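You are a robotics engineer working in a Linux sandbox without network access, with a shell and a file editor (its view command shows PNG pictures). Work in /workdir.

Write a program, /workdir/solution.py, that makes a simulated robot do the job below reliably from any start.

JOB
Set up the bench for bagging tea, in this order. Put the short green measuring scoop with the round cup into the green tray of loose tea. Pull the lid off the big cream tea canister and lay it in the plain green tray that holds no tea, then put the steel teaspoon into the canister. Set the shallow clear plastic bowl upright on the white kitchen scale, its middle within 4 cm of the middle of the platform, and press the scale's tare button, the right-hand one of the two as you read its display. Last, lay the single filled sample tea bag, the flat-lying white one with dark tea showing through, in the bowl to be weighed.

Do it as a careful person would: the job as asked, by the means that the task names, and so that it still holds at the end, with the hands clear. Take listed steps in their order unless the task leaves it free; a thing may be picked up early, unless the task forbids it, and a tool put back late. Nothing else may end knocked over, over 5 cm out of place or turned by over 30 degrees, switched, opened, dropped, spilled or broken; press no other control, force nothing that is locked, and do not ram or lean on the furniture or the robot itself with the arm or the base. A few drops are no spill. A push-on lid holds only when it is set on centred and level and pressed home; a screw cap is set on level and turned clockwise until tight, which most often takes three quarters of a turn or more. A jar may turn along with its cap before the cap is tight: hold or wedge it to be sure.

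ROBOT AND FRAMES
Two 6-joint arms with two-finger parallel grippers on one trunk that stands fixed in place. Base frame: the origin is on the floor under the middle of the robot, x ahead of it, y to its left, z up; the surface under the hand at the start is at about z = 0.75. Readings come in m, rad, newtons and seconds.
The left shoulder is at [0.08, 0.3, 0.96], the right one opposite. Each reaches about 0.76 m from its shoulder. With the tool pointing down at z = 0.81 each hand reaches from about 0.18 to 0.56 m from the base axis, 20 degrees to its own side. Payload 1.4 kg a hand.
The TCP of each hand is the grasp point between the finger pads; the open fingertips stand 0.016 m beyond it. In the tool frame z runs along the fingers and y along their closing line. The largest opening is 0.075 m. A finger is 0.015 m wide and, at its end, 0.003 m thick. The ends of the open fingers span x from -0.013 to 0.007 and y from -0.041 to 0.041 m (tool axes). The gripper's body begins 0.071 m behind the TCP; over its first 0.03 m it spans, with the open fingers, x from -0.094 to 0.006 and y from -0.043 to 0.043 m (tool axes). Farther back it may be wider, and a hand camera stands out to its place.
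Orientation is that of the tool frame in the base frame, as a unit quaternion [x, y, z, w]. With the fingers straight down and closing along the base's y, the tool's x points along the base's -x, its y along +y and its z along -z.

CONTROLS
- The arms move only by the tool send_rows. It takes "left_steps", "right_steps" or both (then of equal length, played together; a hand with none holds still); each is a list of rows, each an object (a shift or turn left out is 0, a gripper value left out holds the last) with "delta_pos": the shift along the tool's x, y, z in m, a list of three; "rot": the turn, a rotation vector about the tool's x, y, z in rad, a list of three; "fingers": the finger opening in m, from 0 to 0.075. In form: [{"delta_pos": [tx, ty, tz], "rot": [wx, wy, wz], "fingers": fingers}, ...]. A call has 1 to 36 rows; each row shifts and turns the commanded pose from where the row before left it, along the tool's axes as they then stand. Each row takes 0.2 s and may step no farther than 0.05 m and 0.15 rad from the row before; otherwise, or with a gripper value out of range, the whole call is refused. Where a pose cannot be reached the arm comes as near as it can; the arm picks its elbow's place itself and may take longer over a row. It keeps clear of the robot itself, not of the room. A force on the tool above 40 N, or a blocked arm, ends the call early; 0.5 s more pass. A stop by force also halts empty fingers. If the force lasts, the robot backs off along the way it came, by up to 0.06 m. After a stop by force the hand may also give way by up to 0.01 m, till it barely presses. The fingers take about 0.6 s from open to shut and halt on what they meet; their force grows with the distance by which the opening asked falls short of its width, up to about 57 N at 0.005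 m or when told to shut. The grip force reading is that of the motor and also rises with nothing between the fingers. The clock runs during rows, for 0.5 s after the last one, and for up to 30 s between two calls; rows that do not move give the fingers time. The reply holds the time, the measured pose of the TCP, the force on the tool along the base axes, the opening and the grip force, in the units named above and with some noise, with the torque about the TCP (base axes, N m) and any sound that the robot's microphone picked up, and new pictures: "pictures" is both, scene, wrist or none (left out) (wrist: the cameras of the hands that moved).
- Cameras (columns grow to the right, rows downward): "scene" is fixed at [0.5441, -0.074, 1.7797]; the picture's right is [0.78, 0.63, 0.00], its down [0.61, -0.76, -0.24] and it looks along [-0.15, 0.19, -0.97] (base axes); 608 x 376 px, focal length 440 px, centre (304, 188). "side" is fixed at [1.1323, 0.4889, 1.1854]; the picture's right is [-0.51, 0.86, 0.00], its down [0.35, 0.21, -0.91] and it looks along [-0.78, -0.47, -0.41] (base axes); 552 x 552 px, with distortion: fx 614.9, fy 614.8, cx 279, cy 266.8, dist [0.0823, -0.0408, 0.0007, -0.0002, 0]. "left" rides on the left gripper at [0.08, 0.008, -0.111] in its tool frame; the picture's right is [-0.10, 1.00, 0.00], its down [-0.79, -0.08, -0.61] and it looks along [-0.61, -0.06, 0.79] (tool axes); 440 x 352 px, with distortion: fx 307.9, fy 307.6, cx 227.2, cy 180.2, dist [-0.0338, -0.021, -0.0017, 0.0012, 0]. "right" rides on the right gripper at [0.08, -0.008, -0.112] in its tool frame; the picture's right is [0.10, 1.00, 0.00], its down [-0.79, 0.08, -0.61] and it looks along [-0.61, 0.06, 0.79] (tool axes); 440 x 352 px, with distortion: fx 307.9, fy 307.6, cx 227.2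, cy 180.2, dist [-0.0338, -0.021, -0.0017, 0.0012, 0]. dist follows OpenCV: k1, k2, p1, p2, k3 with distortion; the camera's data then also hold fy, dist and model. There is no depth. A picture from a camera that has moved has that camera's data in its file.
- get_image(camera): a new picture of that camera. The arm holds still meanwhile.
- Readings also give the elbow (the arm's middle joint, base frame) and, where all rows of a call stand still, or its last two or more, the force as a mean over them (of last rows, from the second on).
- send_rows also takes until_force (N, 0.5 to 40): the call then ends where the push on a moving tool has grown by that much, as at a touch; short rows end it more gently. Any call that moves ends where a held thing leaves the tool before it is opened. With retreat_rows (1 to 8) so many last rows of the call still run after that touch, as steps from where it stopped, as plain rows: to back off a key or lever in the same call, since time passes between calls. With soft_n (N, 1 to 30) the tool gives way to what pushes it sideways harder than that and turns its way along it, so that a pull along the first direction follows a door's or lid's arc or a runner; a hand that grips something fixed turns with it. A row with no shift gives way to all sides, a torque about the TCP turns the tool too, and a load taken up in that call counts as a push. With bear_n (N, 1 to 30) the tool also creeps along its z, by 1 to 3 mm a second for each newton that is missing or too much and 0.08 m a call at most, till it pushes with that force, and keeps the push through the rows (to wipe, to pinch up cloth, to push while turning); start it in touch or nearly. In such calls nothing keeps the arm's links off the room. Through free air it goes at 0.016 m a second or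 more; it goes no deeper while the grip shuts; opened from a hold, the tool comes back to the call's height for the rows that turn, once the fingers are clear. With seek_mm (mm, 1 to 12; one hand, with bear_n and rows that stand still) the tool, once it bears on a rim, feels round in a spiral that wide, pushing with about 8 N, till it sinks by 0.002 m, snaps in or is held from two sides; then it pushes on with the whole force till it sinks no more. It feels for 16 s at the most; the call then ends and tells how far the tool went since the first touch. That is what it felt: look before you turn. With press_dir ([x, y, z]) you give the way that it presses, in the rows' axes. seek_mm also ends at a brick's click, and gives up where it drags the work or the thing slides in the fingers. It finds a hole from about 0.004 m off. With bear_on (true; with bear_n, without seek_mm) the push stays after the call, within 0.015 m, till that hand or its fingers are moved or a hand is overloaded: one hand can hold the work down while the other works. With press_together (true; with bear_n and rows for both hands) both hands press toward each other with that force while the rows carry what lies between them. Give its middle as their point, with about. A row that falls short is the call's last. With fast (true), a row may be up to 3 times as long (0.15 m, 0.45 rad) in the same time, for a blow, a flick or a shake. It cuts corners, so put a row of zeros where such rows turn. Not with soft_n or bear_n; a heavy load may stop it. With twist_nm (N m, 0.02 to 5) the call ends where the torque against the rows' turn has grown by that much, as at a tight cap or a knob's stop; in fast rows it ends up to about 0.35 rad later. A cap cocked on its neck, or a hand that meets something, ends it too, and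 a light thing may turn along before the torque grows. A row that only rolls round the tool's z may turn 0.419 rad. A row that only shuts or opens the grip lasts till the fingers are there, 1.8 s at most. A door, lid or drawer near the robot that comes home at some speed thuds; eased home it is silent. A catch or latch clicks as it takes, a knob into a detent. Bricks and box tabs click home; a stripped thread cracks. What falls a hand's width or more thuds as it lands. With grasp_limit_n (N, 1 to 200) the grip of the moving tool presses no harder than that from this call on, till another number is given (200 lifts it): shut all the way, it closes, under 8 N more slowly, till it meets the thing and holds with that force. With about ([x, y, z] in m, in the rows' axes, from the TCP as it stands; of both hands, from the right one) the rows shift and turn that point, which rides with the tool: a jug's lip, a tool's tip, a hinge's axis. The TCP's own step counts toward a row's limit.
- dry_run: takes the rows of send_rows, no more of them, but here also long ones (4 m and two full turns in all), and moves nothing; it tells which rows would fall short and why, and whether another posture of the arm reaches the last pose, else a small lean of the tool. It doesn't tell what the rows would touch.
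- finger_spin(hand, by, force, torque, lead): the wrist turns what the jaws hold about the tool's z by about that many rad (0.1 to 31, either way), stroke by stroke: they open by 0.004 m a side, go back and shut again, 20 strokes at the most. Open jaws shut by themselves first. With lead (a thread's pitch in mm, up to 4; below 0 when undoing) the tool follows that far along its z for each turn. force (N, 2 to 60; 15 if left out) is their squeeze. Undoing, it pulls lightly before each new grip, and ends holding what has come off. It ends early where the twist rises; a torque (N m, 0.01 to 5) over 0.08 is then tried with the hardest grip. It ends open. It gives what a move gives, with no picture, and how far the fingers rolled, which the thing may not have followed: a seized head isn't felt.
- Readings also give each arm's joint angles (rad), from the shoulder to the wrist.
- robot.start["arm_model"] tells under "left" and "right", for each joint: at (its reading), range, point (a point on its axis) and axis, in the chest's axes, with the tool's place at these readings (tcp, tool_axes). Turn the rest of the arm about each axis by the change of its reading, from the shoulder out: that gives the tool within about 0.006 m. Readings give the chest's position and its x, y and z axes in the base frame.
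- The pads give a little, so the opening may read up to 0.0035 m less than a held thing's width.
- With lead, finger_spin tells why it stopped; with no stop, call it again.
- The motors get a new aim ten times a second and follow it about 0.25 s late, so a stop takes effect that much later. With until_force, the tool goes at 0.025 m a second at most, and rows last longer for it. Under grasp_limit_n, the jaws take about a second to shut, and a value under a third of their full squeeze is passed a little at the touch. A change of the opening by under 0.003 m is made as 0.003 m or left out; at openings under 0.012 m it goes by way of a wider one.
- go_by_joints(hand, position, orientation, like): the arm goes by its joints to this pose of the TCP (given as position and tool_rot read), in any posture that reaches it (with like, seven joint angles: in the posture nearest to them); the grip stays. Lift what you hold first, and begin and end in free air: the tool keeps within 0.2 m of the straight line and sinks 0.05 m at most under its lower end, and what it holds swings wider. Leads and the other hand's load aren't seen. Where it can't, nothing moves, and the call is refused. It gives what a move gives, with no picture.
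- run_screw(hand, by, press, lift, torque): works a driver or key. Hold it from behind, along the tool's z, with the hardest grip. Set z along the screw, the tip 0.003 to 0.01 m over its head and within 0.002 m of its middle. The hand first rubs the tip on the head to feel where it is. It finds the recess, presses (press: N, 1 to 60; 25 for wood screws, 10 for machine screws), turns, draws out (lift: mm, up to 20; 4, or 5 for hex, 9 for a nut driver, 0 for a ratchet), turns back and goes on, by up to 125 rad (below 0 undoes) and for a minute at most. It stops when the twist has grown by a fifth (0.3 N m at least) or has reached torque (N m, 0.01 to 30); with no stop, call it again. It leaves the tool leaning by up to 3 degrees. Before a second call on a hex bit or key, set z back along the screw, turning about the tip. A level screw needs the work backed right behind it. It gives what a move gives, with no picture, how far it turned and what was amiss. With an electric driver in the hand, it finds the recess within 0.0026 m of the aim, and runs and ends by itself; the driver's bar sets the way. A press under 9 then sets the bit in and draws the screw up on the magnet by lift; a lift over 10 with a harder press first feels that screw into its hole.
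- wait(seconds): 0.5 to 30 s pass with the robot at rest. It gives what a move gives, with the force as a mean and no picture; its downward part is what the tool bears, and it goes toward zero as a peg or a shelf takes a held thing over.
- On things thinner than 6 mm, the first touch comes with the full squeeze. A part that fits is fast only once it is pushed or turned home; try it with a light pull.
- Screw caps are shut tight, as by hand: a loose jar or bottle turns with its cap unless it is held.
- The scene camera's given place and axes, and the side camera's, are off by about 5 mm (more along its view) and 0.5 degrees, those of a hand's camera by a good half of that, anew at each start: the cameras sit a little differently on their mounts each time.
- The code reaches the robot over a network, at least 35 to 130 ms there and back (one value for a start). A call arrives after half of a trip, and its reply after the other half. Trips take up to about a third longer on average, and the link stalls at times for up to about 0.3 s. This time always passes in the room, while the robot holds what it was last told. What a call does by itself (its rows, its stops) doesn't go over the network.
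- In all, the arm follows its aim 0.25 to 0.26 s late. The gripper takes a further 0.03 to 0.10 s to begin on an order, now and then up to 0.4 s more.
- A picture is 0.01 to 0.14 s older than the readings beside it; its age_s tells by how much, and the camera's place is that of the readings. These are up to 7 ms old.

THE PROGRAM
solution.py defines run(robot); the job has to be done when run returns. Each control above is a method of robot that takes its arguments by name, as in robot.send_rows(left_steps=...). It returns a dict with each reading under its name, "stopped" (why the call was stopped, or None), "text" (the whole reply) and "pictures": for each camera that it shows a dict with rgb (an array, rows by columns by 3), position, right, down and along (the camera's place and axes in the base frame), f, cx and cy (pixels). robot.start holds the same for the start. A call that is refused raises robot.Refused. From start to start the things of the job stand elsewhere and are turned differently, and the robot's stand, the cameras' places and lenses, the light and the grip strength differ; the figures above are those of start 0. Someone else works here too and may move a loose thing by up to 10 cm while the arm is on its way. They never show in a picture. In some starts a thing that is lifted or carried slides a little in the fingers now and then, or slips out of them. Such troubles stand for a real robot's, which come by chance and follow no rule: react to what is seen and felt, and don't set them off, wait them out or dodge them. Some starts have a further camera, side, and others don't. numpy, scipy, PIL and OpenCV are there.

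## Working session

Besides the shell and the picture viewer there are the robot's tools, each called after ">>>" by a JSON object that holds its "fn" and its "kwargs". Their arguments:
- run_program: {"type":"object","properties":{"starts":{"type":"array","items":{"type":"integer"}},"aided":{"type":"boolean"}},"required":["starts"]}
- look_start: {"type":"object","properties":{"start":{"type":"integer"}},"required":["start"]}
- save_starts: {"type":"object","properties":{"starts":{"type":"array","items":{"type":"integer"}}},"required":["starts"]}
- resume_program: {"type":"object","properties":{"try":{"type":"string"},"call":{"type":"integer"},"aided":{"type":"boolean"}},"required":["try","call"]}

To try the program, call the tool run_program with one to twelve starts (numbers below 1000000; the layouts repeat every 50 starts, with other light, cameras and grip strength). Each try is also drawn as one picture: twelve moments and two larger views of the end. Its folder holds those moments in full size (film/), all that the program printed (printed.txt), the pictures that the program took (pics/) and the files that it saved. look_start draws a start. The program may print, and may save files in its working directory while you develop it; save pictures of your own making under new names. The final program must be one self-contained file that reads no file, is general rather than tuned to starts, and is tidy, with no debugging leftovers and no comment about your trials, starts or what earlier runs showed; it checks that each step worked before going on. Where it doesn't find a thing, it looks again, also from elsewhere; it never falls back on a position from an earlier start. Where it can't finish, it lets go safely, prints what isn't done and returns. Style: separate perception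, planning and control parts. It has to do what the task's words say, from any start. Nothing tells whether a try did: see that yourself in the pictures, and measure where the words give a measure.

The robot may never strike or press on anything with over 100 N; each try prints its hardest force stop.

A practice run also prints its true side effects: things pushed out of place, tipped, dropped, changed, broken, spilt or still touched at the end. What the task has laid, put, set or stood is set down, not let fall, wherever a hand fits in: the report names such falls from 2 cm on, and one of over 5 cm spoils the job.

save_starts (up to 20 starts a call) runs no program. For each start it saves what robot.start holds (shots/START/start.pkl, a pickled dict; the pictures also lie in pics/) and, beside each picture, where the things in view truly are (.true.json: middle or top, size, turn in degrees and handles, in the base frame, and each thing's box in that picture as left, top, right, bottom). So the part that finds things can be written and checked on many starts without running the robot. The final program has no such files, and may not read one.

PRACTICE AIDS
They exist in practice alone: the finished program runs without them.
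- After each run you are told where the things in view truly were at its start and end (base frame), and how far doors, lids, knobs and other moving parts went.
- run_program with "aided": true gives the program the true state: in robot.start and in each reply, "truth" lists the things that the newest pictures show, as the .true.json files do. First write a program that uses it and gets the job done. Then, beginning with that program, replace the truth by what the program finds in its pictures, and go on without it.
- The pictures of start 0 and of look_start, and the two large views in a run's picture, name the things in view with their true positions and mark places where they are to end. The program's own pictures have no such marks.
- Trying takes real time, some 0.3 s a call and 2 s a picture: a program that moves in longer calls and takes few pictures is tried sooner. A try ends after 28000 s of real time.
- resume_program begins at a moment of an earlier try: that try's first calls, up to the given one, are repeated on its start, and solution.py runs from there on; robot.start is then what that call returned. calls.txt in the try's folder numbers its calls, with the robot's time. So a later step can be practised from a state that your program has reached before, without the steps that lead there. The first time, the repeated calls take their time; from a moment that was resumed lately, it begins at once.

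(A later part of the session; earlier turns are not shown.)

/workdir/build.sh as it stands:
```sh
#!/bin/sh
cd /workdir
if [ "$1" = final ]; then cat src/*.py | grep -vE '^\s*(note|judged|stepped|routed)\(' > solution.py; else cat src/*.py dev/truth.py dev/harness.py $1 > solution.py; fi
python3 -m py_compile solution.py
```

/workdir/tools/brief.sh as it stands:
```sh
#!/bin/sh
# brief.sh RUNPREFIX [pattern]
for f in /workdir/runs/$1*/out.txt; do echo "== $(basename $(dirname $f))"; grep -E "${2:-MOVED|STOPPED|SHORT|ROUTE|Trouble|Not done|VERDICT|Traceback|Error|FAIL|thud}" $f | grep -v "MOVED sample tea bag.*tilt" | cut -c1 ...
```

>>> {"fn": "run_program", "kwargs": {"starts": [116,117,118,121,124,126,127,128,129,131,132,133]}}

```text
start 116: the program ran to its end; ended at 325 s after 279 calls; force stops 0; side effects: none; picture: runs/038_start116/film.png
truly, at the start (base frame, m): measuring scoop middle [0.585, 0.228, 0.767], turned -123.0 degrees; tea tray middle [0.602, 0.07, 0.78], turned -88.0 degrees; stock canister middle [0.37, 0.22, 0.8], turned -90.0 degrees; spare tray top [0.591, 0.236, 0.754], turned -87.0 degrees; teaspoon middle [0.326, -0.129, 0.757], turned 82.0 degrees; weighing bowl middle [0.37, 0.05, 0.769], turned -90.0 degrees; scale platform top [0.529, -0.114, 0.782], turned -90.0 degrees; tare button middle [0.439, -0.101, 0.772], slid to -0.0 (shut 0.0, open 0.002); sample tea bag middle [0.34, -0.25, 0.757], turned -90.0 degrees; lid middle [0.37, 0.22, 0.858], turned -90.0 degrees; empty tea bag middle [0.467, -0.258, 0.754]; filled tea bag middle [0.503, 0.373, 0.825], turned -89.0 degrees; empty tea bag middle [0.477, -0.256, 0.758]; empty tea bag middle [0.476, -0.263, 0.755]; empty tea bag middle [0.476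, -0.252, 0.756]; empty tea bag middle [0.487, -0.266, 0.757]
truly, at the end (base frame, m): measuring scoop middle [0.535, 0.068, 0.782], turned -168.0 degrees; tea tray middle [0.602, 0.07, 0.78], turned -89.0 degrees; stock canister middle [0.37, 0.219, 0.8], turned -92.0 degrees; spare tray top [0.591, 0.236, 0.754], turned -87.0 degrees; teaspoon middle [0.38, 0.225, 0.809], turned -167.0 degrees; weighing bowl middle [0.552, -0.104, 0.801], turned -175.0 degrees; scale platform top [0.529, -0.114, 0.782], turned -90.0 degrees; tare button middle [0.439, -0.101, 0.772], slid to -0.0 (shut 0.0, open 0.002); sample tea bag middle [0.555, -0.107, 0.794]; empty tea bag middle [0.467, -0.258, 0.754]; empty tea bag middle [0.476, -0.263, 0.755]; empty tea bag middle [0.477, -0.256, 0.758]; empty tea bag middle [0.476, -0.252, 0.756]; empty tea bag middle [0.484, -0.262, 0.756]; empty tea bag middle [0.487, -0.266, 0.757]; filled tea bag middle [0.51, 0.45, 0.825], turned -89.0 degrees
truly, parts that move: tare button slides from 0 (shut) to 2 (open) mm: -0 at the start, -0 to 1.5 on the way, -0 at the end; power button slides from 0 (shut) to 2 (open) mm: -0 at the start, -0 to -0 on the way, -0 at the end
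Trouble: the right arm was stopped: stopped in row 1 (right hand): the held thing left the tool; the commanded pose is now the measured one.
The bench is set up.

start 117: the program ran to its end; ended at 308 s after 255 calls; force stops 0; side effects: none; picture: runs/038_start117/film.png
truly, at the start (base frame, m): measuring scoop middle [0.635, 0.278, 0.767], turned -123.0 degrees; tea tray middle [0.652, 0.12, 0.78], turned -88.0 degrees; stock canister middle [0.394, 0.267, 0.8], turned 80.0 degrees; spare tray top [0.641, 0.286, 0.754], turned -87.0 degrees; teaspoon middle [0.398, -0.073, 0.757], turned 102.0 degrees; weighing bowl middle [0.42, 0.1, 0.769], turned -90.0 degrees; scale platform top [0.579, -0.064, 0.782], turned -90.0 degrees; tare button middle [0.489, -0.051, 0.772], slid to -0.0 (shut 0.0, open 0.002); sample tea bag middle [0.39, -0.2, 0.757], turned -90.0 degrees; lid middle [0.394, 0.267, 0.858], turned 80.0 degrees; empty tea bag middle [0.517, -0.208, 0.754]; empty tea bag middle [0.527, -0.206, 0.758]; empty tea bag middle [0.526, -0.202, 0.756]; empty tea bag middle [0.537, -0.216, 0.757]; empty tea bag middle [0.534, -0.212, 0.756]; pink basket middle [0.597, -0.212, 0.786], turned -91.0 degrees
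truly, at the end (base frame, m): measuring scoop middle [0.584, 0.115, 0.782], turned -150.0 degrees; tea tray middle [0.652, 0.12, 0.78], turned -89.0 degrees; stock canister middle [0.393, 0.267, 0.8], turned 80.0 degrees; spare tray top [0.641, 0.286, 0.754], turned -87.0 degrees; teaspoon middle [0.406, 0.283, 0.812], turned -102.0 degrees; weighing bowl middle [0.59, -0.049, 0.801], turned -120.0 degrees; scale platform top [0.579, -0.064, 0.782], turned -90.0 degrees; tare button middle [0.489, -0.051, 0.772], slid to -0.0 (shut 0.0, open 0.002); sample tea bag middle [0.595, -0.048, 0.794]; empty tea bag middle [0.517, -0.209, 0.75]; empty tea bag middle [0.527, -0.206, 0.758]; empty tea bag middle [0.526, -0.202, 0.756]; empty tea bag middle [0.537, -0.216, 0.757]; empty tea bag middle [0.534, -0.212, 0.756]; filled tea bag middle [0.56, 0.5, 0.825], turned -89.0 degrees; filled tea bag middle [0.553, 0.423, 0.825], turned -89.0 degrees
truly, parts that move: tare button slides from 0 (shut) to 2 (open) mm: -0 at the start, -0 to 1.5 on the way, -0 at the end; power button slides from 0 (shut) to 2 (open) mm: -0 at the start, -0 to -0 on the way, -0 at the end
The bench is set up.

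start 118: the program ran to its end; ended at 316 s after 260 calls; force stops 0; side effects: none; picture: runs/038_start118/film.png
truly, at the start (base frame, m): measuring scoop middle [0.585, 0.178, 0.767], turned -123.0 degrees; tea tray middle [0.602, 0.02, 0.78], turned -88.0 degrees; stock canister middle [0.37, 0.17, 0.8], turned -90.0 degrees; spare tray top [0.591, 0.186, 0.754], turned -87.0 degrees; teaspoon middle [0.328, -0.174, 0.757], turned -118.0 degrees; weighing bowl middle [0.37, 0.0, 0.769], turned -90.0 degrees; scale platform top [0.529, -0.164, 0.782], turned -90.0 degrees; tare button middle [0.439, -0.151, 0.772], slid to -0.0 (shut 0.0, open 0.002); sample tea bag middle [0.34, -0.3, 0.757], turned -90.0 degrees; lid middle [0.37, 0.17, 0.858], turned -90.0 degrees; filled tea bag middle [0.503, 0.323, 0.825], turned -89.0 degrees; empty tea bag middle [0.467, -0.308, 0.754]; empty tea bag middle [0.477, -0.306, 0.758]; empty tea bag middle [0.476, -0.302, 0.756]; filled tea bag middle [0.523, 0.324, 0.825], turned -90.0 degrees; empty tea bag middle [0.484, -0.312, 0.756]
truly, at the end (base frame, m): measuring scoop middle [0.533, 0.014, 0.782], turned -153.0 degrees; tea tray middle [0.602, 0.02, 0.78], turned -89.0 degrees; stock canister middle [0.37, 0.17, 0.8], turned -90.0 degrees; spare tray top [0.591, 0.186, 0.754], turned -87.0 degrees; teaspoon middle [0.391, 0.174, 0.812], turned -180.0 degrees; weighing bowl middle [0.541, -0.151, 0.801], turned -168.0 degrees; scale platform top [0.529, -0.164, 0.782], turned -90.0 degrees; tare button middle [0.439, -0.151, 0.772], slid to -0.0 (shut 0.0, open 0.002); sample tea bag middle [0.544, -0.152, 0.794]; empty tea bag middle [0.467, -0.309, 0.75]; empty tea bag middle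 [0.477, -0.306, 0.758]; empty tea bag middle [0.476, -0.302, 0.756]; empty tea bag middle [0.487, -0.316, 0.757]; power button middle [0.445, -0.131, 0.772], slid to -0.0 (shut 0.0, open 0.002); filled tea bag middle [0.517, 0.474, 0.826], turned -89.0 degrees; pink basket middle [0.547, -0.312, 0.786], turned -91.0 degrees
truly, parts that move: tare button slides from 0 (shut) to 2 (open) mm: -0 at the start, -0 to 1.5 on the way, -0 at the end; power button slides from 0 (shut) to 2 (open) mm: -0 at the start, -0 to -0 on the way, -0 at the end
The bench is set up.

start 121: the program ran to its end; ended at 400 s after 309 calls; force stops 0; side effects: none; picture: runs/038_start121/film.png
truly, at the start (base frame, m): measuring scoop middle [0.685, 0.278, 0.767], turned -123.0 degrees; tea tray middle [0.702, 0.12, 0.78], turned -88.0 degrees; stock canister middle [0.451, 0.268, 0.8], turned 22.0 degrees; spare tray top [0.691, 0.286, 0.754], turned -87.0 degrees; teaspoon middle [0.45, -0.05, 0.757], turned 0.0 degrees; weighing bowl middle [0.47, 0.1, 0.769], turned -90.0 degrees; scale platform top [0.629, -0.064, 0.782], turned -90.0 degrees; tare button middle [0.539, -0.051, 0.772], slid to -0.0 (shut 0.0, open 0.002); sample tea bag middle [0.44, -0.2, 0.757], turned -90.0 degrees; lid middle [0.451, 0.268, 0.858], turned 22.0 degrees; empty tea bag middle [0.567, -0.208, 0.754]; empty tea bag middle [0.577, -0.206, 0.758]; empty tea bag middle [0.576, -0.202, 0.756]; empty tea bag middle [0.587, -0.216, 0.757]; filled tea bag middle [0.603, 0.423, 0.825], turned -89.0 degrees; filled tea bag middle [0.623, 0.424, 0.825], turned -90.0 degrees
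truly, at the end (base frame, m): measuring scoop middle [0.633, 0.119, 0.785], turned -161.0 degrees; tea tray middle [0.702, 0.12, 0.78], turned -88.0 degrees; stock canister middle [0.45, 0.268, 0.8], turned 22.0 degrees; spare tray top [0.691, 0.287, 0.754], turned -87.0 degrees; teaspoon middle [0.448, 0.268, 0.804], turned 48.0 degrees; weighing bowl middle [0.636, -0.049, 0.801], turned -103.0 degrees; scale platform top [0.629, -0.064, 0.782], turned -90.0 degrees; tare button middle [0.539, -0.051, 0.772], slid to -0.0 (shut 0.0, open 0.002); sample tea bag middle [0.64, -0.049, 0.794]; empty tea bag middle [0.577, -0.206, 0.758]; empty tea bag middle [0.576, -0.202, 0.756]; empty tea bag middle [0.587, -0.216, 0.757]; filled tea bag middle [0.61, 0.5, 0.825], turned -89.0 degrees; filled tea bag middle [0.603, 0.423, 0.825], turned -89.0 degrees
truly, parts that move: tare button slides from 0 (shut) to 2 (open) mm: -0 at the start, -0 to 1.5 on the way, -0 at the end; power button slides from 0 (shut) to 2 (open) mm: -0 at the start, -0 to -0 on the way, -0 at the end
Trouble: the left arm was stopped: stopped in row 4 (left hand): the held thing left the tool; the commanded pose is now the measured one.
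The bench is set up.

start 124: the program ran to its end; ended at 327 s after 264 calls; force stops 0; side effects: none; picture: runs/038_start124/film.png
truly, at the start (base frame, m): measuring scoop middle [0.635, 0.228, 0.767], turned -123.0 degrees; tea tray middle [0.652, 0.07, 0.78], turned -88.0 degrees; stock canister middle [0.42, 0.22, 0.8], turned -90.0 degrees; spare tray top [0.641, 0.236, 0.754], turned -87.0 degrees; teaspoon middle [0.382, -0.126, 0.757], turned -87.0 degrees; weighing bowl middle [0.42, 0.05, 0.769], turned -90.0 degrees; scale platform top [0.579, -0.114, 0.782], turned -90.0 degrees; tare button middle [0.489, -0.101, 0.772], slid to -0.0 (shut 0.0, open 0.002); sample tea bag middle [0.39, -0.25, 0.757], turned -90.0 degrees; lid middle [0.42, 0.22, 0.858], turned -90.0 degrees; empty tea bag middle [0.517, -0.258, 0.754]; empty tea bag middle [0.527, -0.256, 0.758]; filled tea bag middle [0.553, 0.373, 0.825], turned -89.0 degrees; empty tea bag middle [0.526, -0.252, 0.756]; empty tea bag middle [0.537, -0.266, 0.757]; filled tea bag middle [0.573, 0.374, 0.825], turned -90.0 degrees
truly, at the end (base frame, m): measuring scoop middle [0.606, 0.068, 0.779], turned -153.0 degrees; tea tray middle [0.652, 0.07, 0.78], turned -89.0 degrees; stock canister middle [0.416, 0.221, 0.8], turned -90.0 degrees; spare tray top [0.641, 0.236, 0.754], turned -87.0 degrees; teaspoon middle [0.435, 0.227, 0.811], turned -147.0 degrees; weighing bowl middle [0.587, -0.1, 0.801], turned -105.0 degrees; scale platform top [0.579, -0.114, 0.782], turned -90.0 degrees; tare button middle [0.489, -0.101, 0.772], slid to -0.0 (shut 0.0, open 0.002); sample tea bag middle [0.591, -0.101, 0.794]; empty tea bag middle [0.517, -0.259, 0.75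]; empty tea bag middle [0.527, -0.256, 0.758]; empty tea bag middle [0.526, -0.252, 0.756]; empty tea bag middle [0.537, -0.266, 0.757]; filled tea bag middle [0.56, 0.45, 0.825], turned -89.0 degrees; filled tea bag middle [0.567, 0.524, 0.826], turned -89.0 degrees; filled tea bag middle [0.553, 0.373, 0.825], turned -89.0 degrees
truly, parts that move: tare button slides from 0 (shut) to 2 (open) mm: -0 at the start, -0 to 1.5 on the way, -0 at the end; power button slides from 0 (shut) to 2 (open) mm: -0 at the start, -0 to -0 on the way, -0 at the end
The bench is set up.

start 126: the program ran to its end; ended at 346 s after 286 calls; force stops 0; side effects: none; picture: runs/038_start126/film.png
truly, at the start (base frame, m): measuring scoop middle [0.635, 0.178, 0.767], turned -123.0 degrees; tea tray middle [0.652, 0.02, 0.78], turned -88.0 degrees; stock canister middle [0.392, 0.168, 0.8], turned 95.0 degrees; spare tray top [0.641, 0.186, 0.754], turned -87.0 degrees; teaspoon middle [0.396, -0.171, 0.757], turned -97.0 degrees; weighing bowl middle [0.42, 0.0, 0.769], turned -90.0 degrees; scale platform top [0.579, -0.164, 0.782], turned -90.0 degrees; tare button middle [0.489, -0.151, 0.772], slid to -0.0 (shut 0.0, open 0.002); sample tea bag middle [0.39, -0.3, 0.757], turned -90.0 degrees; lid middle [0.392, 0.168, 0.858], turned 95.0 degrees; empty tea bag middle [0.517, -0.308, 0.754]; filled tea bag middle [0.553, 0.323, 0.825], turned -89.0 degrees; empty tea bag middle [0.527, -0.306, 0.758]; empty tea bag middle [0.526, -0.302, 0.756]; empty tea bag middle [0.526, -0.313, 0.755]; empty tea bag middle [0.534, -0.312, 0.756]
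truly, at the end (base frame, m): measuring scoop middle [0.585, 0.023, 0.783], turned -163.0 degrees; tea tray middle [0.652, 0.02, 0.78], turned -89.0 degrees; stock canister middle [0.393, 0.168, 0.8], turned 94.0 degrees; spare tray top [0.641, 0.186, 0.754], turned -87.0 degrees; teaspoon middle [0.425, 0.167, 0.816], turned -169.0 degrees; weighing bowl middle [0.597, -0.149, 0.801], turned -168.0 degrees; scale platform top [0.579, -0.164, 0.782], turned -90.0 degrees; tare button middle [0.489, -0.151, 0.772], slid to -0.0 (shut 0.0, open 0.002); sample tea bag middle [0.598, -0.149, 0.794]; empty tea bag middle [0.517, -0.309, 0.75]; empty tea bag middle [0.527, -0.306, 0.758]; empty tea bag middle [0.526, -0.302, 0.756]; empty tea bag middle [0.526, -0.313, 0.755]; empty tea bag middle [0.534, -0.312, 0.756]; empty tea bag middle [0.537, -0.316, 0.757]; power button middle [0.495, -0.131, 0.772], slid to -0.0 (shut 0.0, open 0.002)
truly, parts that move: tare button slides from 0 (shut) to 2 (open) mm: -0 at the start, -0 to 1.5 on the way, -0 at the end; power button slides from 0 (shut) to 2 (open) mm: -0 at the start, -0 to -0 on the way, -0 at the end
Trouble: the right arm was stopped: stopped in row 2 (right hand): the held thing left the tool; the commanded pose is now the measured one.
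The bench is set up.

start 127: the program ran to its end; ended at 317 s after 259 calls; force stops 0; side effects: none; picture: runs/038_start127/film.png
truly, at the start (base frame, m): measuring scoop middle [0.635, 0.228, 0.767], turned -123.0 degrees; tea tray middle [0.652, 0.07, 0.78], turned -88.0 degrees; stock canister middle [0.399, 0.211, 0.8], turned -98.0 degrees; spare tray top [0.641, 0.236, 0.754], turned -87.0 degrees; teaspoon middle [0.4, -0.1, 0.757], turned 0.0 degrees; weighing bowl middle [0.42, 0.05, 0.769], turned -90.0 degrees; scale platform top [0.579, -0.114, 0.782], turned -90.0 degrees; tare button middle [0.489, -0.101, 0.772], slid to -0.0 (shut 0.0, open 0.002); sample tea bag middle [0.39, -0.25, 0.757], turned -90.0 degrees; lid middle [0.399, 0.211, 0.858], turned -98.0 degrees; empty tea bag middle [0.517, -0.258, 0.754]; empty tea bag middle [0.527, -0.256, 0.758]; empty tea bag middle [0.526, -0.252, 0.756]; filled tea bag middle [0.553, 0.373, 0.825], turned -89.0 degrees; empty tea bag middle [0.537, -0.266, 0.757]; filled tea bag middle [0.573, 0.374, 0.825], turned -90.0 degrees
truly, at the end (base frame, m): measuring scoop middle [0.594, 0.069, 0.781], turned -159.0 degrees; tea tray middle [0.652, 0.07, 0.78], turned -89.0 degrees; stock canister middle [0.399, 0.211, 0.8], turned -98.0 degrees; spare tray top [0.641, 0.236, 0.754], turned -87.0 degrees; teaspoon middle [0.394, 0.184, 0.814], turned 76.0 degrees; weighing bowl middle [0.59, -0.104, 0.801], turned -105.0 degrees; scale platform top [0.579, -0.114, 0.782], turned -90.0 degrees; tare button middle [0.489, -0.101, 0.772], slid to -0.0 (shut 0.0, open 0.002); sample tea bag middle [0.594, -0.105, 0.794]; empty tea bag middle [0.517, -0.258, 0.754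]; empty tea bag middle [0.527, -0.256, 0.758]; empty tea bag middle [0.526, -0.252, 0.756]; empty tea bag middle [0.537, -0.266, 0.757]; filled tea bag middle [0.56, 0.45, 0.825], turned -89.0 degrees; filled tea bag middle [0.567, 0.524, 0.826], turned -89.0 degrees; filled tea bag middle [0.553, 0.373, 0.825], turned -89.0 degrees
truly, parts that move: tare button slides from 0 (shut) to 2 (open) mm: -0 at the start, -0 to 1.5 on the way, -0 at the end; power button slides from 0 (shut) to 2 (open) mm: -0 at the start, -0 to -0 on the way, -0 at the end
The bench is set up.

start 128: the program ran to its end; ended at 295 s after 251 calls; force stops 0; side effects: none; picture: runs/038_start128/film.png
truly, at the start (base frame, m): measuring scoop middle [0.635, 0.228, 0.767], turned -123.0 degrees; tea tray middle [0.652, 0.07, 0.78], turned -88.0 degrees; stock canister middle [0.4, 0.229, 0.8], turned 74.0 degrees; spare tray top [0.641, 0.236, 0.754], turned -87.0 degrees; teaspoon middle [0.376, -0.114, 0.757], turned -81.0 degrees; weighing bowl middle [0.42, 0.05, 0.769], turned -90.0 degrees; scale platform top [0.579, -0.114, 0.782], turned -90.0 degrees; tare button middle [0.489, -0.101, 0.772], slid to -0.0 (shut 0.0, open 0.002); sample tea bag middle [0.39, -0.25, 0.757], turned -90.0 degrees; lid middle [0.4, 0.229, 0.858], turned 74.0 degrees; empty tea bag middle [0.517, -0.258, 0.754]; empty tea bag middle [0.527, -0.256, 0.758]; empty tea bag middle [0.526, -0.252, 0.756]; filled tea bag middle [0.553, 0.373, 0.825], turned -89.0 degrees; empty tea bag middle [0.537, -0.266, 0.757]; filled tea bag middle [0.573, 0.374, 0.825], turned -90.0 degrees
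truly, at the end (base frame, m): measuring scoop middle [0.587, 0.064, 0.781], turned -139.0 degrees; tea tray middle [0.652, 0.07, 0.78], turned -89.0 degrees; stock canister middle [0.4, 0.229, 0.8], turned 74.0 degrees; spare tray top [0.641, 0.236, 0.754], turned -87.0 degrees; teaspoon middle [0.421, 0.234, 0.812], turned -162.0 degrees; weighing bowl middle [0.587, -0.094, 0.801], turned -159.0 degrees; scale platform top [0.579, -0.114, 0.782], turned -90.0 degrees; tare button middle [0.489, -0.101, 0.772], slid to -0.0 (shut 0.0, open 0.002); sample tea bag middle [0.592, -0.096, 0.794]; empty tea bag middle [0.517, -0.259, 0.75]; empty tea bag middle [0.527, -0.256, 0.758]; empty tea bag middle [0.526, -0.252, 0.756]; empty tea bag middle [0.537, -0.266, 0.757]; filled tea bag middle [0.56, 0.45, 0.825], turned -89.0 degrees; filled tea bag middle [0.567, 0.524, 0.826], turned -89.0 degrees; filled tea bag middle [0.553, 0.373, 0.825], turned -89.0 degrees
truly, parts that move: tare button slides from 0 (shut) to 2 (open) mm: -0 at the start, -0 to 1.5 on the way, -0 at the end; power button slides from 0 (shut) to 2 (open) mm: -0 at the start, -0 to -0 on the way, -0 at the end
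The bench is set up.

start 129: the program ran to its end; ended at 314 s after 263 calls; force stops 0; side effects: none; picture: runs/038_start129/film.png
truly, at the start (base frame, m): measuring scoop middle [0.635, 0.228, 0.767], turned -123.0 degrees; tea tray middle [0.652, 0.07, 0.78], turned -88.0 degrees; stock canister middle [0.386, 0.24, 0.8], turned 2.0 degrees; spare tray top [0.641, 0.236, 0.754], turned -87.0 degrees; teaspoon middle [0.401, -0.128, 0.757], turned 100.0 degrees; weighing bowl middle [0.42, 0.05, 0.769], turned -90.0 degrees; scale platform top [0.579, -0.114, 0.782], turned -90.0 degrees; tare button middle [0.489, -0.101, 0.772], slid to -0.0 (shut 0.0, open 0.002); sample tea bag middle [0.39, -0.25, 0.757], turned -90.0 degrees; lid middle [0.386, 0.24, 0.858], turned 2.0 degrees; empty tea bag middle [0.517, -0.258, 0.754]; empty tea bag middle [0.527, -0.256, 0.758]; empty tea bag middle [0.526, -0.252, 0.756]; filled tea bag middle [0.553, 0.373, 0.825], turned -89.0 degrees; empty tea bag middle [0.537, -0.266, 0.757]; filled tea bag middle [0.573, 0.374, 0.825], turned -90.0 degrees
truly, at the end (base frame, m): measuring scoop middle [0.57, 0.065, 0.784], turned -143.0 degrees; tea tray middle [0.65, 0.07, 0.78], turned -89.0 degrees; stock canister middle [0.386, 0.24, 0.8], turned 2.0 degrees; teaspoon middle [0.408, 0.248, 0.815], turned -170.0 degrees; weighing bowl middle [0.598, -0.095, 0.801], turned -103.0 degrees; scale platform top [0.579, -0.114, 0.782], turned -90.0 degrees; tare button middle [0.489, -0.101, 0.772], slid to -0.0 (shut 0.0, open 0.002); sample tea bag middle [0.601, -0.092, 0.794]; empty tea bag middle [0.517, -0.258, 0.754]; empty tea bag middle [0.527, -0.256, 0.758]; empty tea bag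 middle [0.526, -0.252, 0.756]; empty tea bag middle [0.537, -0.266, 0.757]; filled tea bag middle [0.56, 0.45, 0.825], turned -89.0 degrees; filled tea bag middle [0.567, 0.524, 0.826], turned -89.0 degrees; filled tea bag middle [0.553, 0.373, 0.825], turned -89.0 degrees; pink basket middle [0.597, -0.262, 0.786], turned -91.0 degrees
truly, parts that move: tare button slides from 0 (shut) to 2 (open) mm: -0 at the start, -0 to 1.5 on the way, -0 at the end; power button slides from 0 (shut) to 2 (open) mm: -0 at the start, -0 to -0 on the way, -0 at the end
The bench is set up.

start 131: the program ran to its end; ended at 313 s after 249 calls; force stops 0; side effects: none; picture: runs/038_start131/film.png
truly, at the start (base frame, m): measuring scoop middle [0.635, 0.278, 0.767], turned -123.0 degrees; tea tray middle [0.652, 0.12, 0.78], turned -88.0 degrees; stock canister middle [0.401, 0.258, 0.8], turned -177.0 degrees; spare tray top [0.641, 0.286, 0.754], turned -87.0 degrees; teaspoon middle [0.387, -0.075, 0.757], turned 102.0 degrees; weighing bowl middle [0.42, 0.1, 0.769], turned -90.0 degrees; scale platform top [0.579, -0.064, 0.782], turned -90.0 degrees; tare button middle [0.489, -0.051, 0.772], slid to -0.0 (shut 0.0, open 0.002); sample tea bag middle [0.39, -0.2, 0.757], turned -90.0 degrees; lid middle [0.401, 0.258, 0.858], turned -177.0 degrees; empty tea bag middle [0.517, -0.208, 0.754]; empty tea bag middle [0.527, -0.206, 0.758]; empty tea bag middle [0.526, -0.202, 0.756]; empty tea bag middle [0.537, -0.216, 0.757]; pink basket middle [0.597, -0.212, 0.786], turned -91.0 degrees; empty tea bag middle [0.616, -0.215, 0.797]
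truly, at the end (base frame, m): measuring scoop middle [0.584, 0.115, 0.781], turned -150.0 degrees; tea tray middle [0.652, 0.12, 0.78], turned -88.0 degrees; stock canister middle [0.398, 0.259, 0.8], turned -177.0 degrees; spare tray top [0.641, 0.286, 0.754], turned -87.0 degrees; teaspoon middle [0.405, 0.276, 0.811], turned -122.0 degrees; weighing bowl middle [0.595, -0.052, 0.801], turned -118.0 degrees; scale platform top [0.579, -0.064, 0.782], turned -90.0 degrees; tare button middle [0.489, -0.051, 0.772], slid to -0.0 (shut 0.0, open 0.002); sample tea bag middle [0.598, -0.053, 0.794]; empty tea bag middle [0.528, -0.208, 0.754]; empty tea bag middle [0.538, -0.207, 0.758]; empty tea bag middle [0.537, -0.202, 0.756]; empty tea bag middle [0.548, -0.217, 0.757]; filled tea bag middle [0.56, 0.5, 0.825], turned -89.0 degrees; filled tea bag middle [0.553, 0.423, 0.825], turned -89.0 degrees; filled tea bag middle [0.567, 0.574, 0.826], turned -89.0 degrees
truly, parts that move: tare button slides from 0 (shut) to 2 (open) mm: -0 at the start, -0 to 1.5 on the way, -0 at the end; power button slides from 0 (shut) to 2 (open) mm: -0 at the start, -0 to -0 on the way, -0 at the end
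The bench is set up.

start 132: the program ran to its end; ended at 310 s after 259 calls; force stops 0; side effects: none; picture: runs/038_start132/film.png
truly, at the start (base frame, m): measuring scoop middle [0.635, 0.178, 0.767], turned -123.0 degrees; tea tray middle [0.652, 0.02, 0.78], turned -88.0 degrees; stock canister middle [0.406, 0.177, 0.8], turned -175.0 degrees; spare tray top [0.641, 0.186, 0.754], turned -87.0 degrees; teaspoon middle [0.4, -0.15, 0.757], turned 0.0 degrees; weighing bowl middle [0.42, 0.0, 0.769], turned -90.0 degrees; scale platform top [0.579, -0.164, 0.782], turned -90.0 degrees; tare button middle [0.489, -0.151, 0.772], slid to -0.0 (shut 0.0, open 0.002); sample tea bag middle [0.39, -0.3, 0.757], turned -90.0 degrees; lid middle [0.406, 0.177, 0.858], turned -175.0 degrees; empty tea bag middle [0.517, -0.308, 0.754]; filled tea bag middle [0.553, 0.323, 0.825], turned -89.0 degrees; empty tea bag middle [0.527, -0.306, 0.758]; empty tea bag middle [0.526, -0.302, 0.756]; empty tea bag middle [0.537, -0.316, 0.757]; filled tea bag middle [0.573, 0.324, 0.825], turned -90.0 degrees
truly, at the end (base frame, m): measuring scoop middle [0.583, 0.019, 0.785], turned -169.0 degrees; tea tray middle [0.652, 0.02, 0.78], turned -89.0 degrees; stock canister middle [0.406, 0.177, 0.8], turned -175.0 degrees; spare tray top [0.641, 0.186, 0.754], turned -87.0 degrees; teaspoon middle [0.402, 0.167, 0.807], turned 45.0 degrees; weighing bowl middle [0.595, -0.152, 0.801], turned -168.0 degrees; scale platform top [0.579, -0.164, 0.782], turned -90.0 degrees; tare button middle [0.489, -0.151, 0.772], slid to -0.0 (shut 0.0, open 0.002); sample tea bag middle [0.598, -0.153, 0.794]; empty tea bag middle [0.527, -0.306, 0.758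]; empty tea bag middle [0.526, -0.302, 0.756]; empty tea bag middle [0.537, -0.316, 0.757]; power button middle [0.495, -0.131, 0.772], slid to -0.0 (shut 0.0, open 0.002); filled tea bag middle [0.567, 0.474, 0.826], turned -89.0 degrees; pink basket middle [0.597, -0.312, 0.786], turned -91.0 degrees; filled tea bag middle [0.56, 0.4, 0.825], turned -89.0 degrees
truly, parts that move: tare button slides from 0 (shut) to 2 (open) mm: -0 at the start, -0 to 1.5 on the way, -0 at the end; power button slides from 0 (shut) to 2 (open) mm: -0 at the start, -0 to -0 on the way, -0 at the end
The bench is set up.

start 133: the program ran to its end; ended at 303 s after 261 calls; force stops 0; side effects: none; picture: runs/038_start133/film.png
truly, at the start (base frame, m): measuring scoop middle [0.585, 0.178, 0.767], turned -123.0 degrees; tea tray middle [0.602, 0.02, 0.78], turned -88.0 degrees; stock canister middle [0.348, 0.179, 0.8], turned -19.0 degrees; spare tray top [0.591, 0.186, 0.754], turned -87.0 degrees; teaspoon middle [0.355, -0.18, 0.757], turned -85.0 degrees; weighing bowl middle [0.37, 0.0, 0.769], turned -90.0 degrees; scale platform top [0.529, -0.164, 0.782], turned -90.0 degrees; tare button middle [0.439, -0.151, 0.772], slid to -0.0 (shut 0.0, open 0.002); sample tea bag middle [0.34, -0.3, 0.757], turned -90.0 degrees; lid middle [0.348, 0.179, 0.858], turned -19.0 degrees; filled tea bag middle [0.503, 0.323, 0.825], turned -89.0 degrees; empty tea bag middle [0.467, -0.308, 0.754]; empty tea bag middle [0.477, -0.306, 0.758]; empty tea bag middle [0.476, -0.302, 0.756]; empty tea bag middle [0.484, -0.312, 0.756]; filled tea bag middle [0.523, 0.324, 0.825], turned -90.0 degrees
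truly, at the end (base frame, m): measuring scoop middle [0.532, 0.015, 0.783], turned -154.0 degrees; tea tray middle [0.602, 0.02, 0.78], turned -89.0 degrees; stock canister middle [0.347, 0.179, 0.8], turned -19.0 degrees; spare tray top [0.591, 0.186, 0.754], turned -87.0 degrees; teaspoon middle [0.377, 0.179, 0.815], turned -168.0 degrees; weighing bowl middle [0.546, -0.148, 0.801], turned -175.0 degrees; scale platform top [0.529, -0.164, 0.782], turned -90.0 degrees; tare button middle [0.439, -0.151, 0.772], slid to -0.0 (shut 0.0, open 0.002); sample tea bag middle [0.55, -0.148, 0.794]; empty tea bag middle [0.467, -0.308, 0.754]; empty tea bag middle [0.477, -0.306, 0.758]; empty tea bag middle [0.476, -0.302, 0.756]; empty tea bag middle [0.487, -0.316, 0.757]; power button middle [0.445, -0.131, 0.772], slid to -0.0 (shut 0.0, open 0.002); pink basket middle [0.547, -0.312, 0.786], turned -91.0 degrees; filled tea bag middle [0.517, 0.474, 0.826], turned -89.0 degrees
truly, parts that move: tare button slides from 0 (shut) to 2 (open) mm: -0 at the start, -0 to 1.5 on the way, -0 at the end; power button slides from 0 (shut) to 2 (open) mm: -0 at the start, -0 to -0 on the way, -0 at the end
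The bench is set up.
```

```bash
cd /workdir && ls runs/038_start116 runs/038_start116/film; for s in 116 121 126; do echo == $s; grep -v "send_rows$" runs/038_start$s/calls.txt | tr '\n' ';' | cut -c1-900; echo; done
```

```text
runs/038_start116:
calls.txt
film
film.png
pics
printed.txt
solution.py

runs/038_start116/film:
00_0s.png
01_19s.png
02_39s.png
03_64s.png
04_85s.png
05_105s.png
06_131s.png
07_158s.png
08_200s.png
09_250s.png
10_294s.png
11_325s.png
== 116
5 5.9 s get_image;6 10.7 s get_image;29 38.9 s get_image;47 58.4 s get_image;66 79.3 s get_image;85 99.6 s get_image;112 136.4 s get_image;133 158.0 s get_image;153 189.0 s get_image;174 209.5 s get_image;198 237.1 s get_image;226 264.4 s get_image;255 294.1 s get_image;274 317.2 s get_image;

== 121
5 6.3 s get_image;6 11.3 s get_image;33 45.9 s get_image;55 69.8 s get_image;75 93.8 s get_image;95 116.1 s get_image;127 160.4 s get_image;136 177.3 s get_image;166 222.7 s get_image;187 246.8 s get_image;208 273.9 s get_image;232 301.2 s get_image;261 336.4 s get_image;287 365.5 s get_image;304 390.1 s get_image;

== 126
5 5.9 s get_image;6 10.8 s get_image;27 38.6 s get_image;47 59.3 s get_image;66 81.9 s get_image;84 101.8 s get_image;113 138.6 s get_image;122 152.5 s get_image;148 187.6 s get_image;165 209.2 s get_image;188 239.6 s get_image;208 260.4 s get_image;235 291.4 s get_image;263 319.6 s get_image;281 338.5 s get_image;
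```

View /workdir/runs/038_start121/film.png

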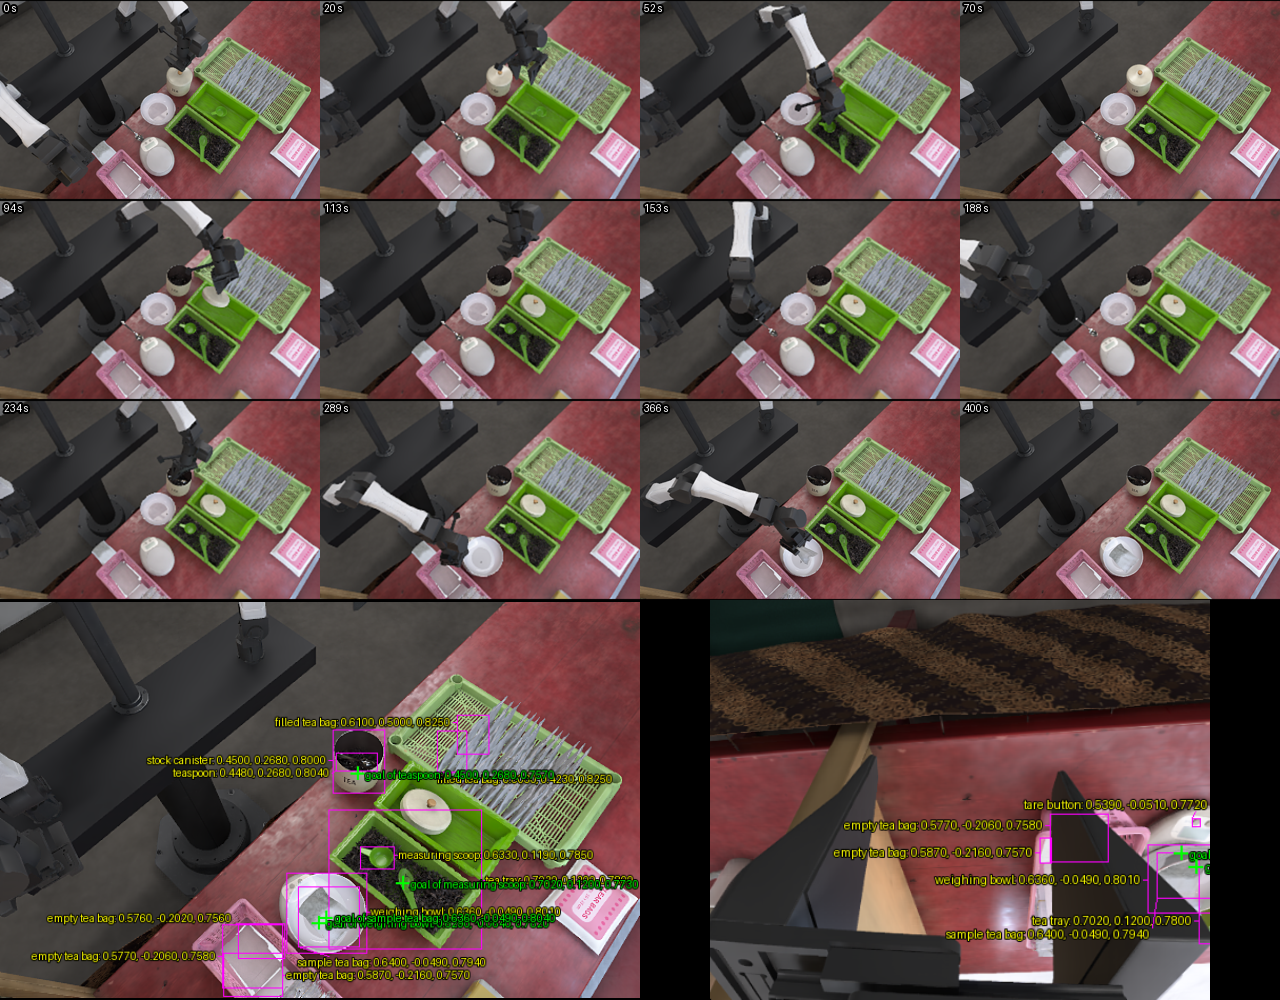

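```bash
cd /workdir && ./build.sh && echo built
```

```text
built
```

>>> {"fn": "run_program", "kwargs": {"starts": [116,121,126], "aided": true}}

```text
start 116: the program ran to its end; ended at 290 s after 259 calls; force stops 0; side effects: none; picture: runs/039_start116/film.png
truly, at the start (base frame, m): measuring scoop middle [0.585, 0.228, 0.767], turned -123.0 degrees; tea tray middle [0.602, 0.07, 0.78], turned -88.0 degrees; stock canister middle [0.37, 0.22, 0.8], turned -90.0 degrees; spare tray top [0.591, 0.236, 0.754], turned -87.0 degrees; teaspoon middle [0.326, -0.129, 0.757], turned 82.0 degrees; weighing bowl middle [0.37, 0.05, 0.769], turned -90.0 degrees; scale platform top [0.529, -0.114, 0.782], turned -90.0 degrees; tare button middle [0.439, -0.101, 0.772], slid to -0.0 (shut 0.0, open 0.002); sample tea bag middle [0.34, -0.25, 0.757], turned -90.0 degrees; lid middle [0.37, 0.22, 0.858], turned -90.0 degrees; empty tea bag middle [0.467, -0.258, 0.754]; filled tea bag middle [0.503, 0.373, 0.825], turned -89.0 degrees; empty tea bag middle [0.477, -0.256, 0.758]; empty tea bag middle [0.476, -0.263, 0.755]; empty tea bag middle [0.476, -0.252, 0.756]; empty tea bag middle [0.487, -0.266, 0.757]
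truly, at the end (base frame, m): measuring scoop middle [0.535, 0.068, 0.779], turned -161.0 degrees; tea tray middle [0.602, 0.07, 0.78], turned -89.0 degrees; stock canister middle [0.369, 0.219, 0.8], turned -92.0 degrees; spare tray top [0.591, 0.236, 0.754], turned -87.0 degrees; teaspoon middle [0.384, 0.223, 0.81], turned -156.0 degrees; weighing bowl middle [0.549, -0.106, 0.801], turned 179.0 degrees; scale platform top [0.529, -0.114, 0.782], turned -90.0 degrees; tare button middle [0.439, -0.101, 0.772], slid to -0.0 (shut 0.0, open 0.002); sample tea bag middle [0.551, -0.107, 0.794]; empty tea bag middle [0.467, -0.258, 0.754]; empty tea bag middle [0.477, -0.256, 0.758]; empty tea bag middle [0.476, -0.263, 0.755]; empty tea bag middle [0.476, -0.252, 0.756]; empty tea bag middle [0.484, -0.262, 0.756]; empty tea bag middle [0.487, -0.266, 0.757]; filled tea bag middle [0.51, 0.45, 0.825], turned -89.0 degrees
truly, parts that move: tare button slides from 0 (shut) to 2 (open) mm: -0 at the start, -0 to 1.5 on the way, -0 at the end; power button slides from 0 (shut) to 2 (open) mm: -0 at the start, -0 to -0 on the way, -0 at the end
The bench is set up.

start 121: the program ran to its end; ended at 325 s after 261 calls; force stops 0; side effects: none; picture: runs/039_start121/film.png
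truly, at the start (base frame, m): measuring scoop middle [0.685, 0.278, 0.767], turned -123.0 degrees; tea tray middle [0.702, 0.12, 0.78], turned -88.0 degrees; stock canister middle [0.451, 0.268, 0.8], turned 22.0 degrees; spare tray top [0.691, 0.286, 0.754], turned -87.0 degrees; teaspoon middle [0.45, -0.05, 0.757], turned 0.0 degrees; weighing bowl middle [0.47, 0.1, 0.769], turned -90.0 degrees; scale platform top [0.629, -0.064, 0.782], turned -90.0 degrees; tare button middle [0.539, -0.051, 0.772], slid to -0.0 (shut 0.0, open 0.002); sample tea bag middle [0.44, -0.2, 0.757], turned -90.0 degrees; lid middle [0.451, 0.268, 0.858], turned 22.0 degrees; empty tea bag middle [0.567, -0.208, 0.754]; empty tea bag middle [0.577, -0.206, 0.758]; empty tea bag middle [0.576, -0.202, 0.756]; empty tea bag middle [0.587, -0.216, 0.757]; filled tea bag middle [0.603, 0.423, 0.825], turned -89.0 degrees; filled tea bag middle [0.623, 0.424, 0.825], turned -90.0 degrees
truly, at the end (base frame, m): measuring scoop middle [0.631, 0.12, 0.785], turned -159.0 degrees; tea tray middle [0.702, 0.12, 0.78], turned -89.0 degrees; stock canister middle [0.45, 0.268, 0.8], turned 22.0 degrees; spare tray top [0.691, 0.287, 0.754], turned -87.0 degrees; teaspoon middle [0.46, 0.288, 0.812], turned -100.0 degrees; weighing bowl middle [0.638, -0.047, 0.801], turned -106.0 degrees; scale platform top [0.629, -0.064, 0.782], turned -90.0 degrees; tare button middle [0.539, -0.051, 0.772], slid to -0.0 (shut 0.0, open 0.002); sample tea bag middle [0.641, -0.05, 0.794]; empty tea bag middle [0.577, -0.206, 0.758]; empty tea bag middle [0.576, -0.202, 0.756]; empty tea bag middle [0.587, -0.216, 0.757]; filled tea bag middle [0.61, 0.5, 0.825], turned -89.0 degrees; filled tea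 bag middle [0.603, 0.423, 0.825], turned -89.0 degrees
truly, parts that move: tare button slides from 0 (shut) to 2 (open) mm: -0 at the start, -0 to 1.5 on the way, -0 at the end; power button slides from 0 (shut) to 2 (open) mm: -0 at the start, -0 to -0 on the way, -0 at the end
The bench is set up.

start 126: the program ran to its end; ended at 302 s after 261 calls; force stops 0; side effects: none; picture: runs/039_start126/film.png
truly, at the start (base frame, m): measuring scoop middle [0.635, 0.178, 0.767], turned -123.0 degrees; tea tray middle [0.652, 0.02, 0.78], turned -88.0 degrees; stock canister middle [0.392, 0.168, 0.8], turned 95.0 degrees; spare tray top [0.641, 0.186, 0.754], turned -87.0 degrees; teaspoon middle [0.396, -0.171, 0.757], turned -97.0 degrees; weighing bowl middle [0.42, 0.0, 0.769], turned -90.0 degrees; scale platform top [0.579, -0.164, 0.782], turned -90.0 degrees; tare button middle [0.489, -0.151, 0.772], slid to -0.0 (shut 0.0, open 0.002); sample tea bag middle [0.39, -0.3, 0.757], turned -90.0 degrees; lid middle [0.392, 0.168, 0.858], turned 95.0 degrees; empty tea bag middle [0.517, -0.308, 0.754]; filled tea bag middle [0.553, 0.323, 0.825], turned -89.0 degrees; empty tea bag middle [0.527, -0.306, 0.758]; empty tea bag middle [0.526, -0.302, 0.756]; empty tea bag middle [0.526, -0.313, 0.755]; empty tea bag middle [0.534, -0.312, 0.756]
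truly, at the end (base frame, m): measuring scoop middle [0.586, 0.025, 0.783], turned -170.0 degrees; tea tray middle [0.652, 0.02, 0.78], turned -89.0 degrees; stock canister middle [0.392, 0.168, 0.8], turned 95.0 degrees; spare tray top [0.641, 0.186, 0.754], turned -87.0 degrees; teaspoon middle [0.42, 0.168, 0.814], turned -171.0 degrees; weighing bowl middle [0.602, -0.146, 0.801], turned -167.0 degrees; scale platform top [0.579, -0.164, 0.782], turned -90.0 degrees; tare button middle [0.489, -0.151, 0.772], slid to -0.0 (shut 0.0, open 0.002); sample tea bag middle [0.605, -0.148, 0.794]; empty tea bag middle [0.517, -0.308, 0.752]; empty tea bag middle [0.527, -0.306, 0.758]; empty tea bag middle [0.526, -0.302, 0.756]; empty tea bag middle [0.526, -0.313, 0.755]; empty tea bag middle [0.534, -0.312, 0.756]; empty tea bag middle [0.537, -0.316, 0.757]; power button middle [0.495, -0.131, 0.772], slid to -0.0 (shut 0.0, open 0.002)
truly, parts that move: tare button slides from 0 (shut) to 2 (open) mm: -0 at the start, -0 to 1.5 on the way, -0 at the end; power button slides from 0 (shut) to 2 (open) mm: -0 at the start, -0 to -0 on the way, -0 at the end
The bench is set up.
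```

```bash
cd /workdir && tools/brief.sh 039; for d in runs/0[1-3]*; do if grep -q "left the tool" $d/printed.txt 2>/dev/null; then echo "$(basename $d): $(grep 'Trouble' $d/printed.txt | cut -c1-90 | tr '\n' '|')"; fi; done; ls -d runs/0[1-3]* | sed 's/_start.*//' | sort | uniq -c | awk '{printf "%s:%s ", $2,$1}' | sed 's#runs/##g'
```

```text
== 039_start116
[226|257s] STOPPED stopped in row 3 (right hand): the held thing left the tool; the commanded pose is now the measured one
[259|290s] VERDICT ok bowl 22 scoop tilt 8 bag 2 shifts {}
== 039_start121
[186|228s]    see#29 S scale front q0.50 FAIL [624 -33 750] yaw13 err [-5 31  0] 28
[186|228s]    see#29 S scale front q0.49 FAIL [624 -33 750] yaw13 err [-5 31  0] 28
[261|324s] VERDICT ok bowl 19 scoop tilt 13 bag 4 shifts {}
== 039_start126
[247|284s] MOVED weighing bowl [ 604 -152  801] -> [ 602 -146  801] tilt 0 hands [222 501 999] [ 582 -154  810]
[261|302s] VERDICT ok bowl 29 scoop tilt 6 bag 4 shifts {}
014_start11: Trouble: the left arm was stopped: stopped in row 3 (left hand): the held thing left the t|Trouble: the hand has lost what it held.|Trouble: the spoon was not found.|Trouble: the spoon was not found.|Trouble: the spoon was not found.|Trouble: the spoon was not found.|
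015_start11: Trouble: the left arm was stopped: stopped in row 2 (left hand): the held thing left the t|Trouble: the spoon is not in the canister.|Trouble: the spoon was not found.|Trouble: the spoon was not found.|Trouble: the spoon was not found.|Trouble: the spoon was not found.|
016_start24: Trouble: the right arm was stopped: stopped in row 1 (right hand): the held thing left the|Trouble: the right hand finds no way to take the bag.|Trouble: the bag is not where it was.|Trouble: the bag is not where it was.|Trouble: the bag was not found.|Trouble: the right hand finds no way to take the bag.|
017_start24: 
019_start51: Trouble: injected slip.|Trouble: injected slip.|Trouble: injected slip.|Trouble: the left arm was stopped: stopped in row 4 (left hand): the held thing left the t|Trouble: the spoon was not found.|Trouble: the spoon was not found.|Trouble: the spoon was not found.|Trouble: the spoon was not found.|
025_start59: Trouble: injected slip.|Trouble: the scoop is not where it was.|Trouble: the scoop was not found.|Trouble: the scoop is not where it was.|Trouble: injected slip.|Trouble: injected slip.|Trouble: the right hand finds no way to take the spoon.|Trouble: the right arm was stopped: stopped in row 11 (right hand): the held thing left th|Trouble: injected slip.|Trouble: the bag is not in the bowl.|Trouble: the bag is not where it was.|Trouble: the bag was not found.|Trouble: the bag was not found.|
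029_start125: Trouble: the left arm was stopped: stopped in row 3 (left hand): the held thing left the t|
029_start130: Trouble: the left arm was stopped: stopped in row 2 (left hand): the held thing left the t|
038_start116: Trouble: the right arm was stopped: stopped in row 1 (right hand): the held thing left the|
038_start121: Trouble: the left arm was stopped: stopped in row 4 (left hand): the held thing left the t|
038_start126: Trouble: the right arm was stopped: stopped in row 2 (right hand): the held thing left the|
010:8 011:1 012:1 013:1 014:10 015:10 016:10 017:1 018:10 019:3 020:1 021:3 022:3 023:10 024:3 025:4 026:12 027:12 028:3 029:4 030:2 031:1 032:1 033:1 034:1 035:1 036:6 037:8 038:12 039:3 
```

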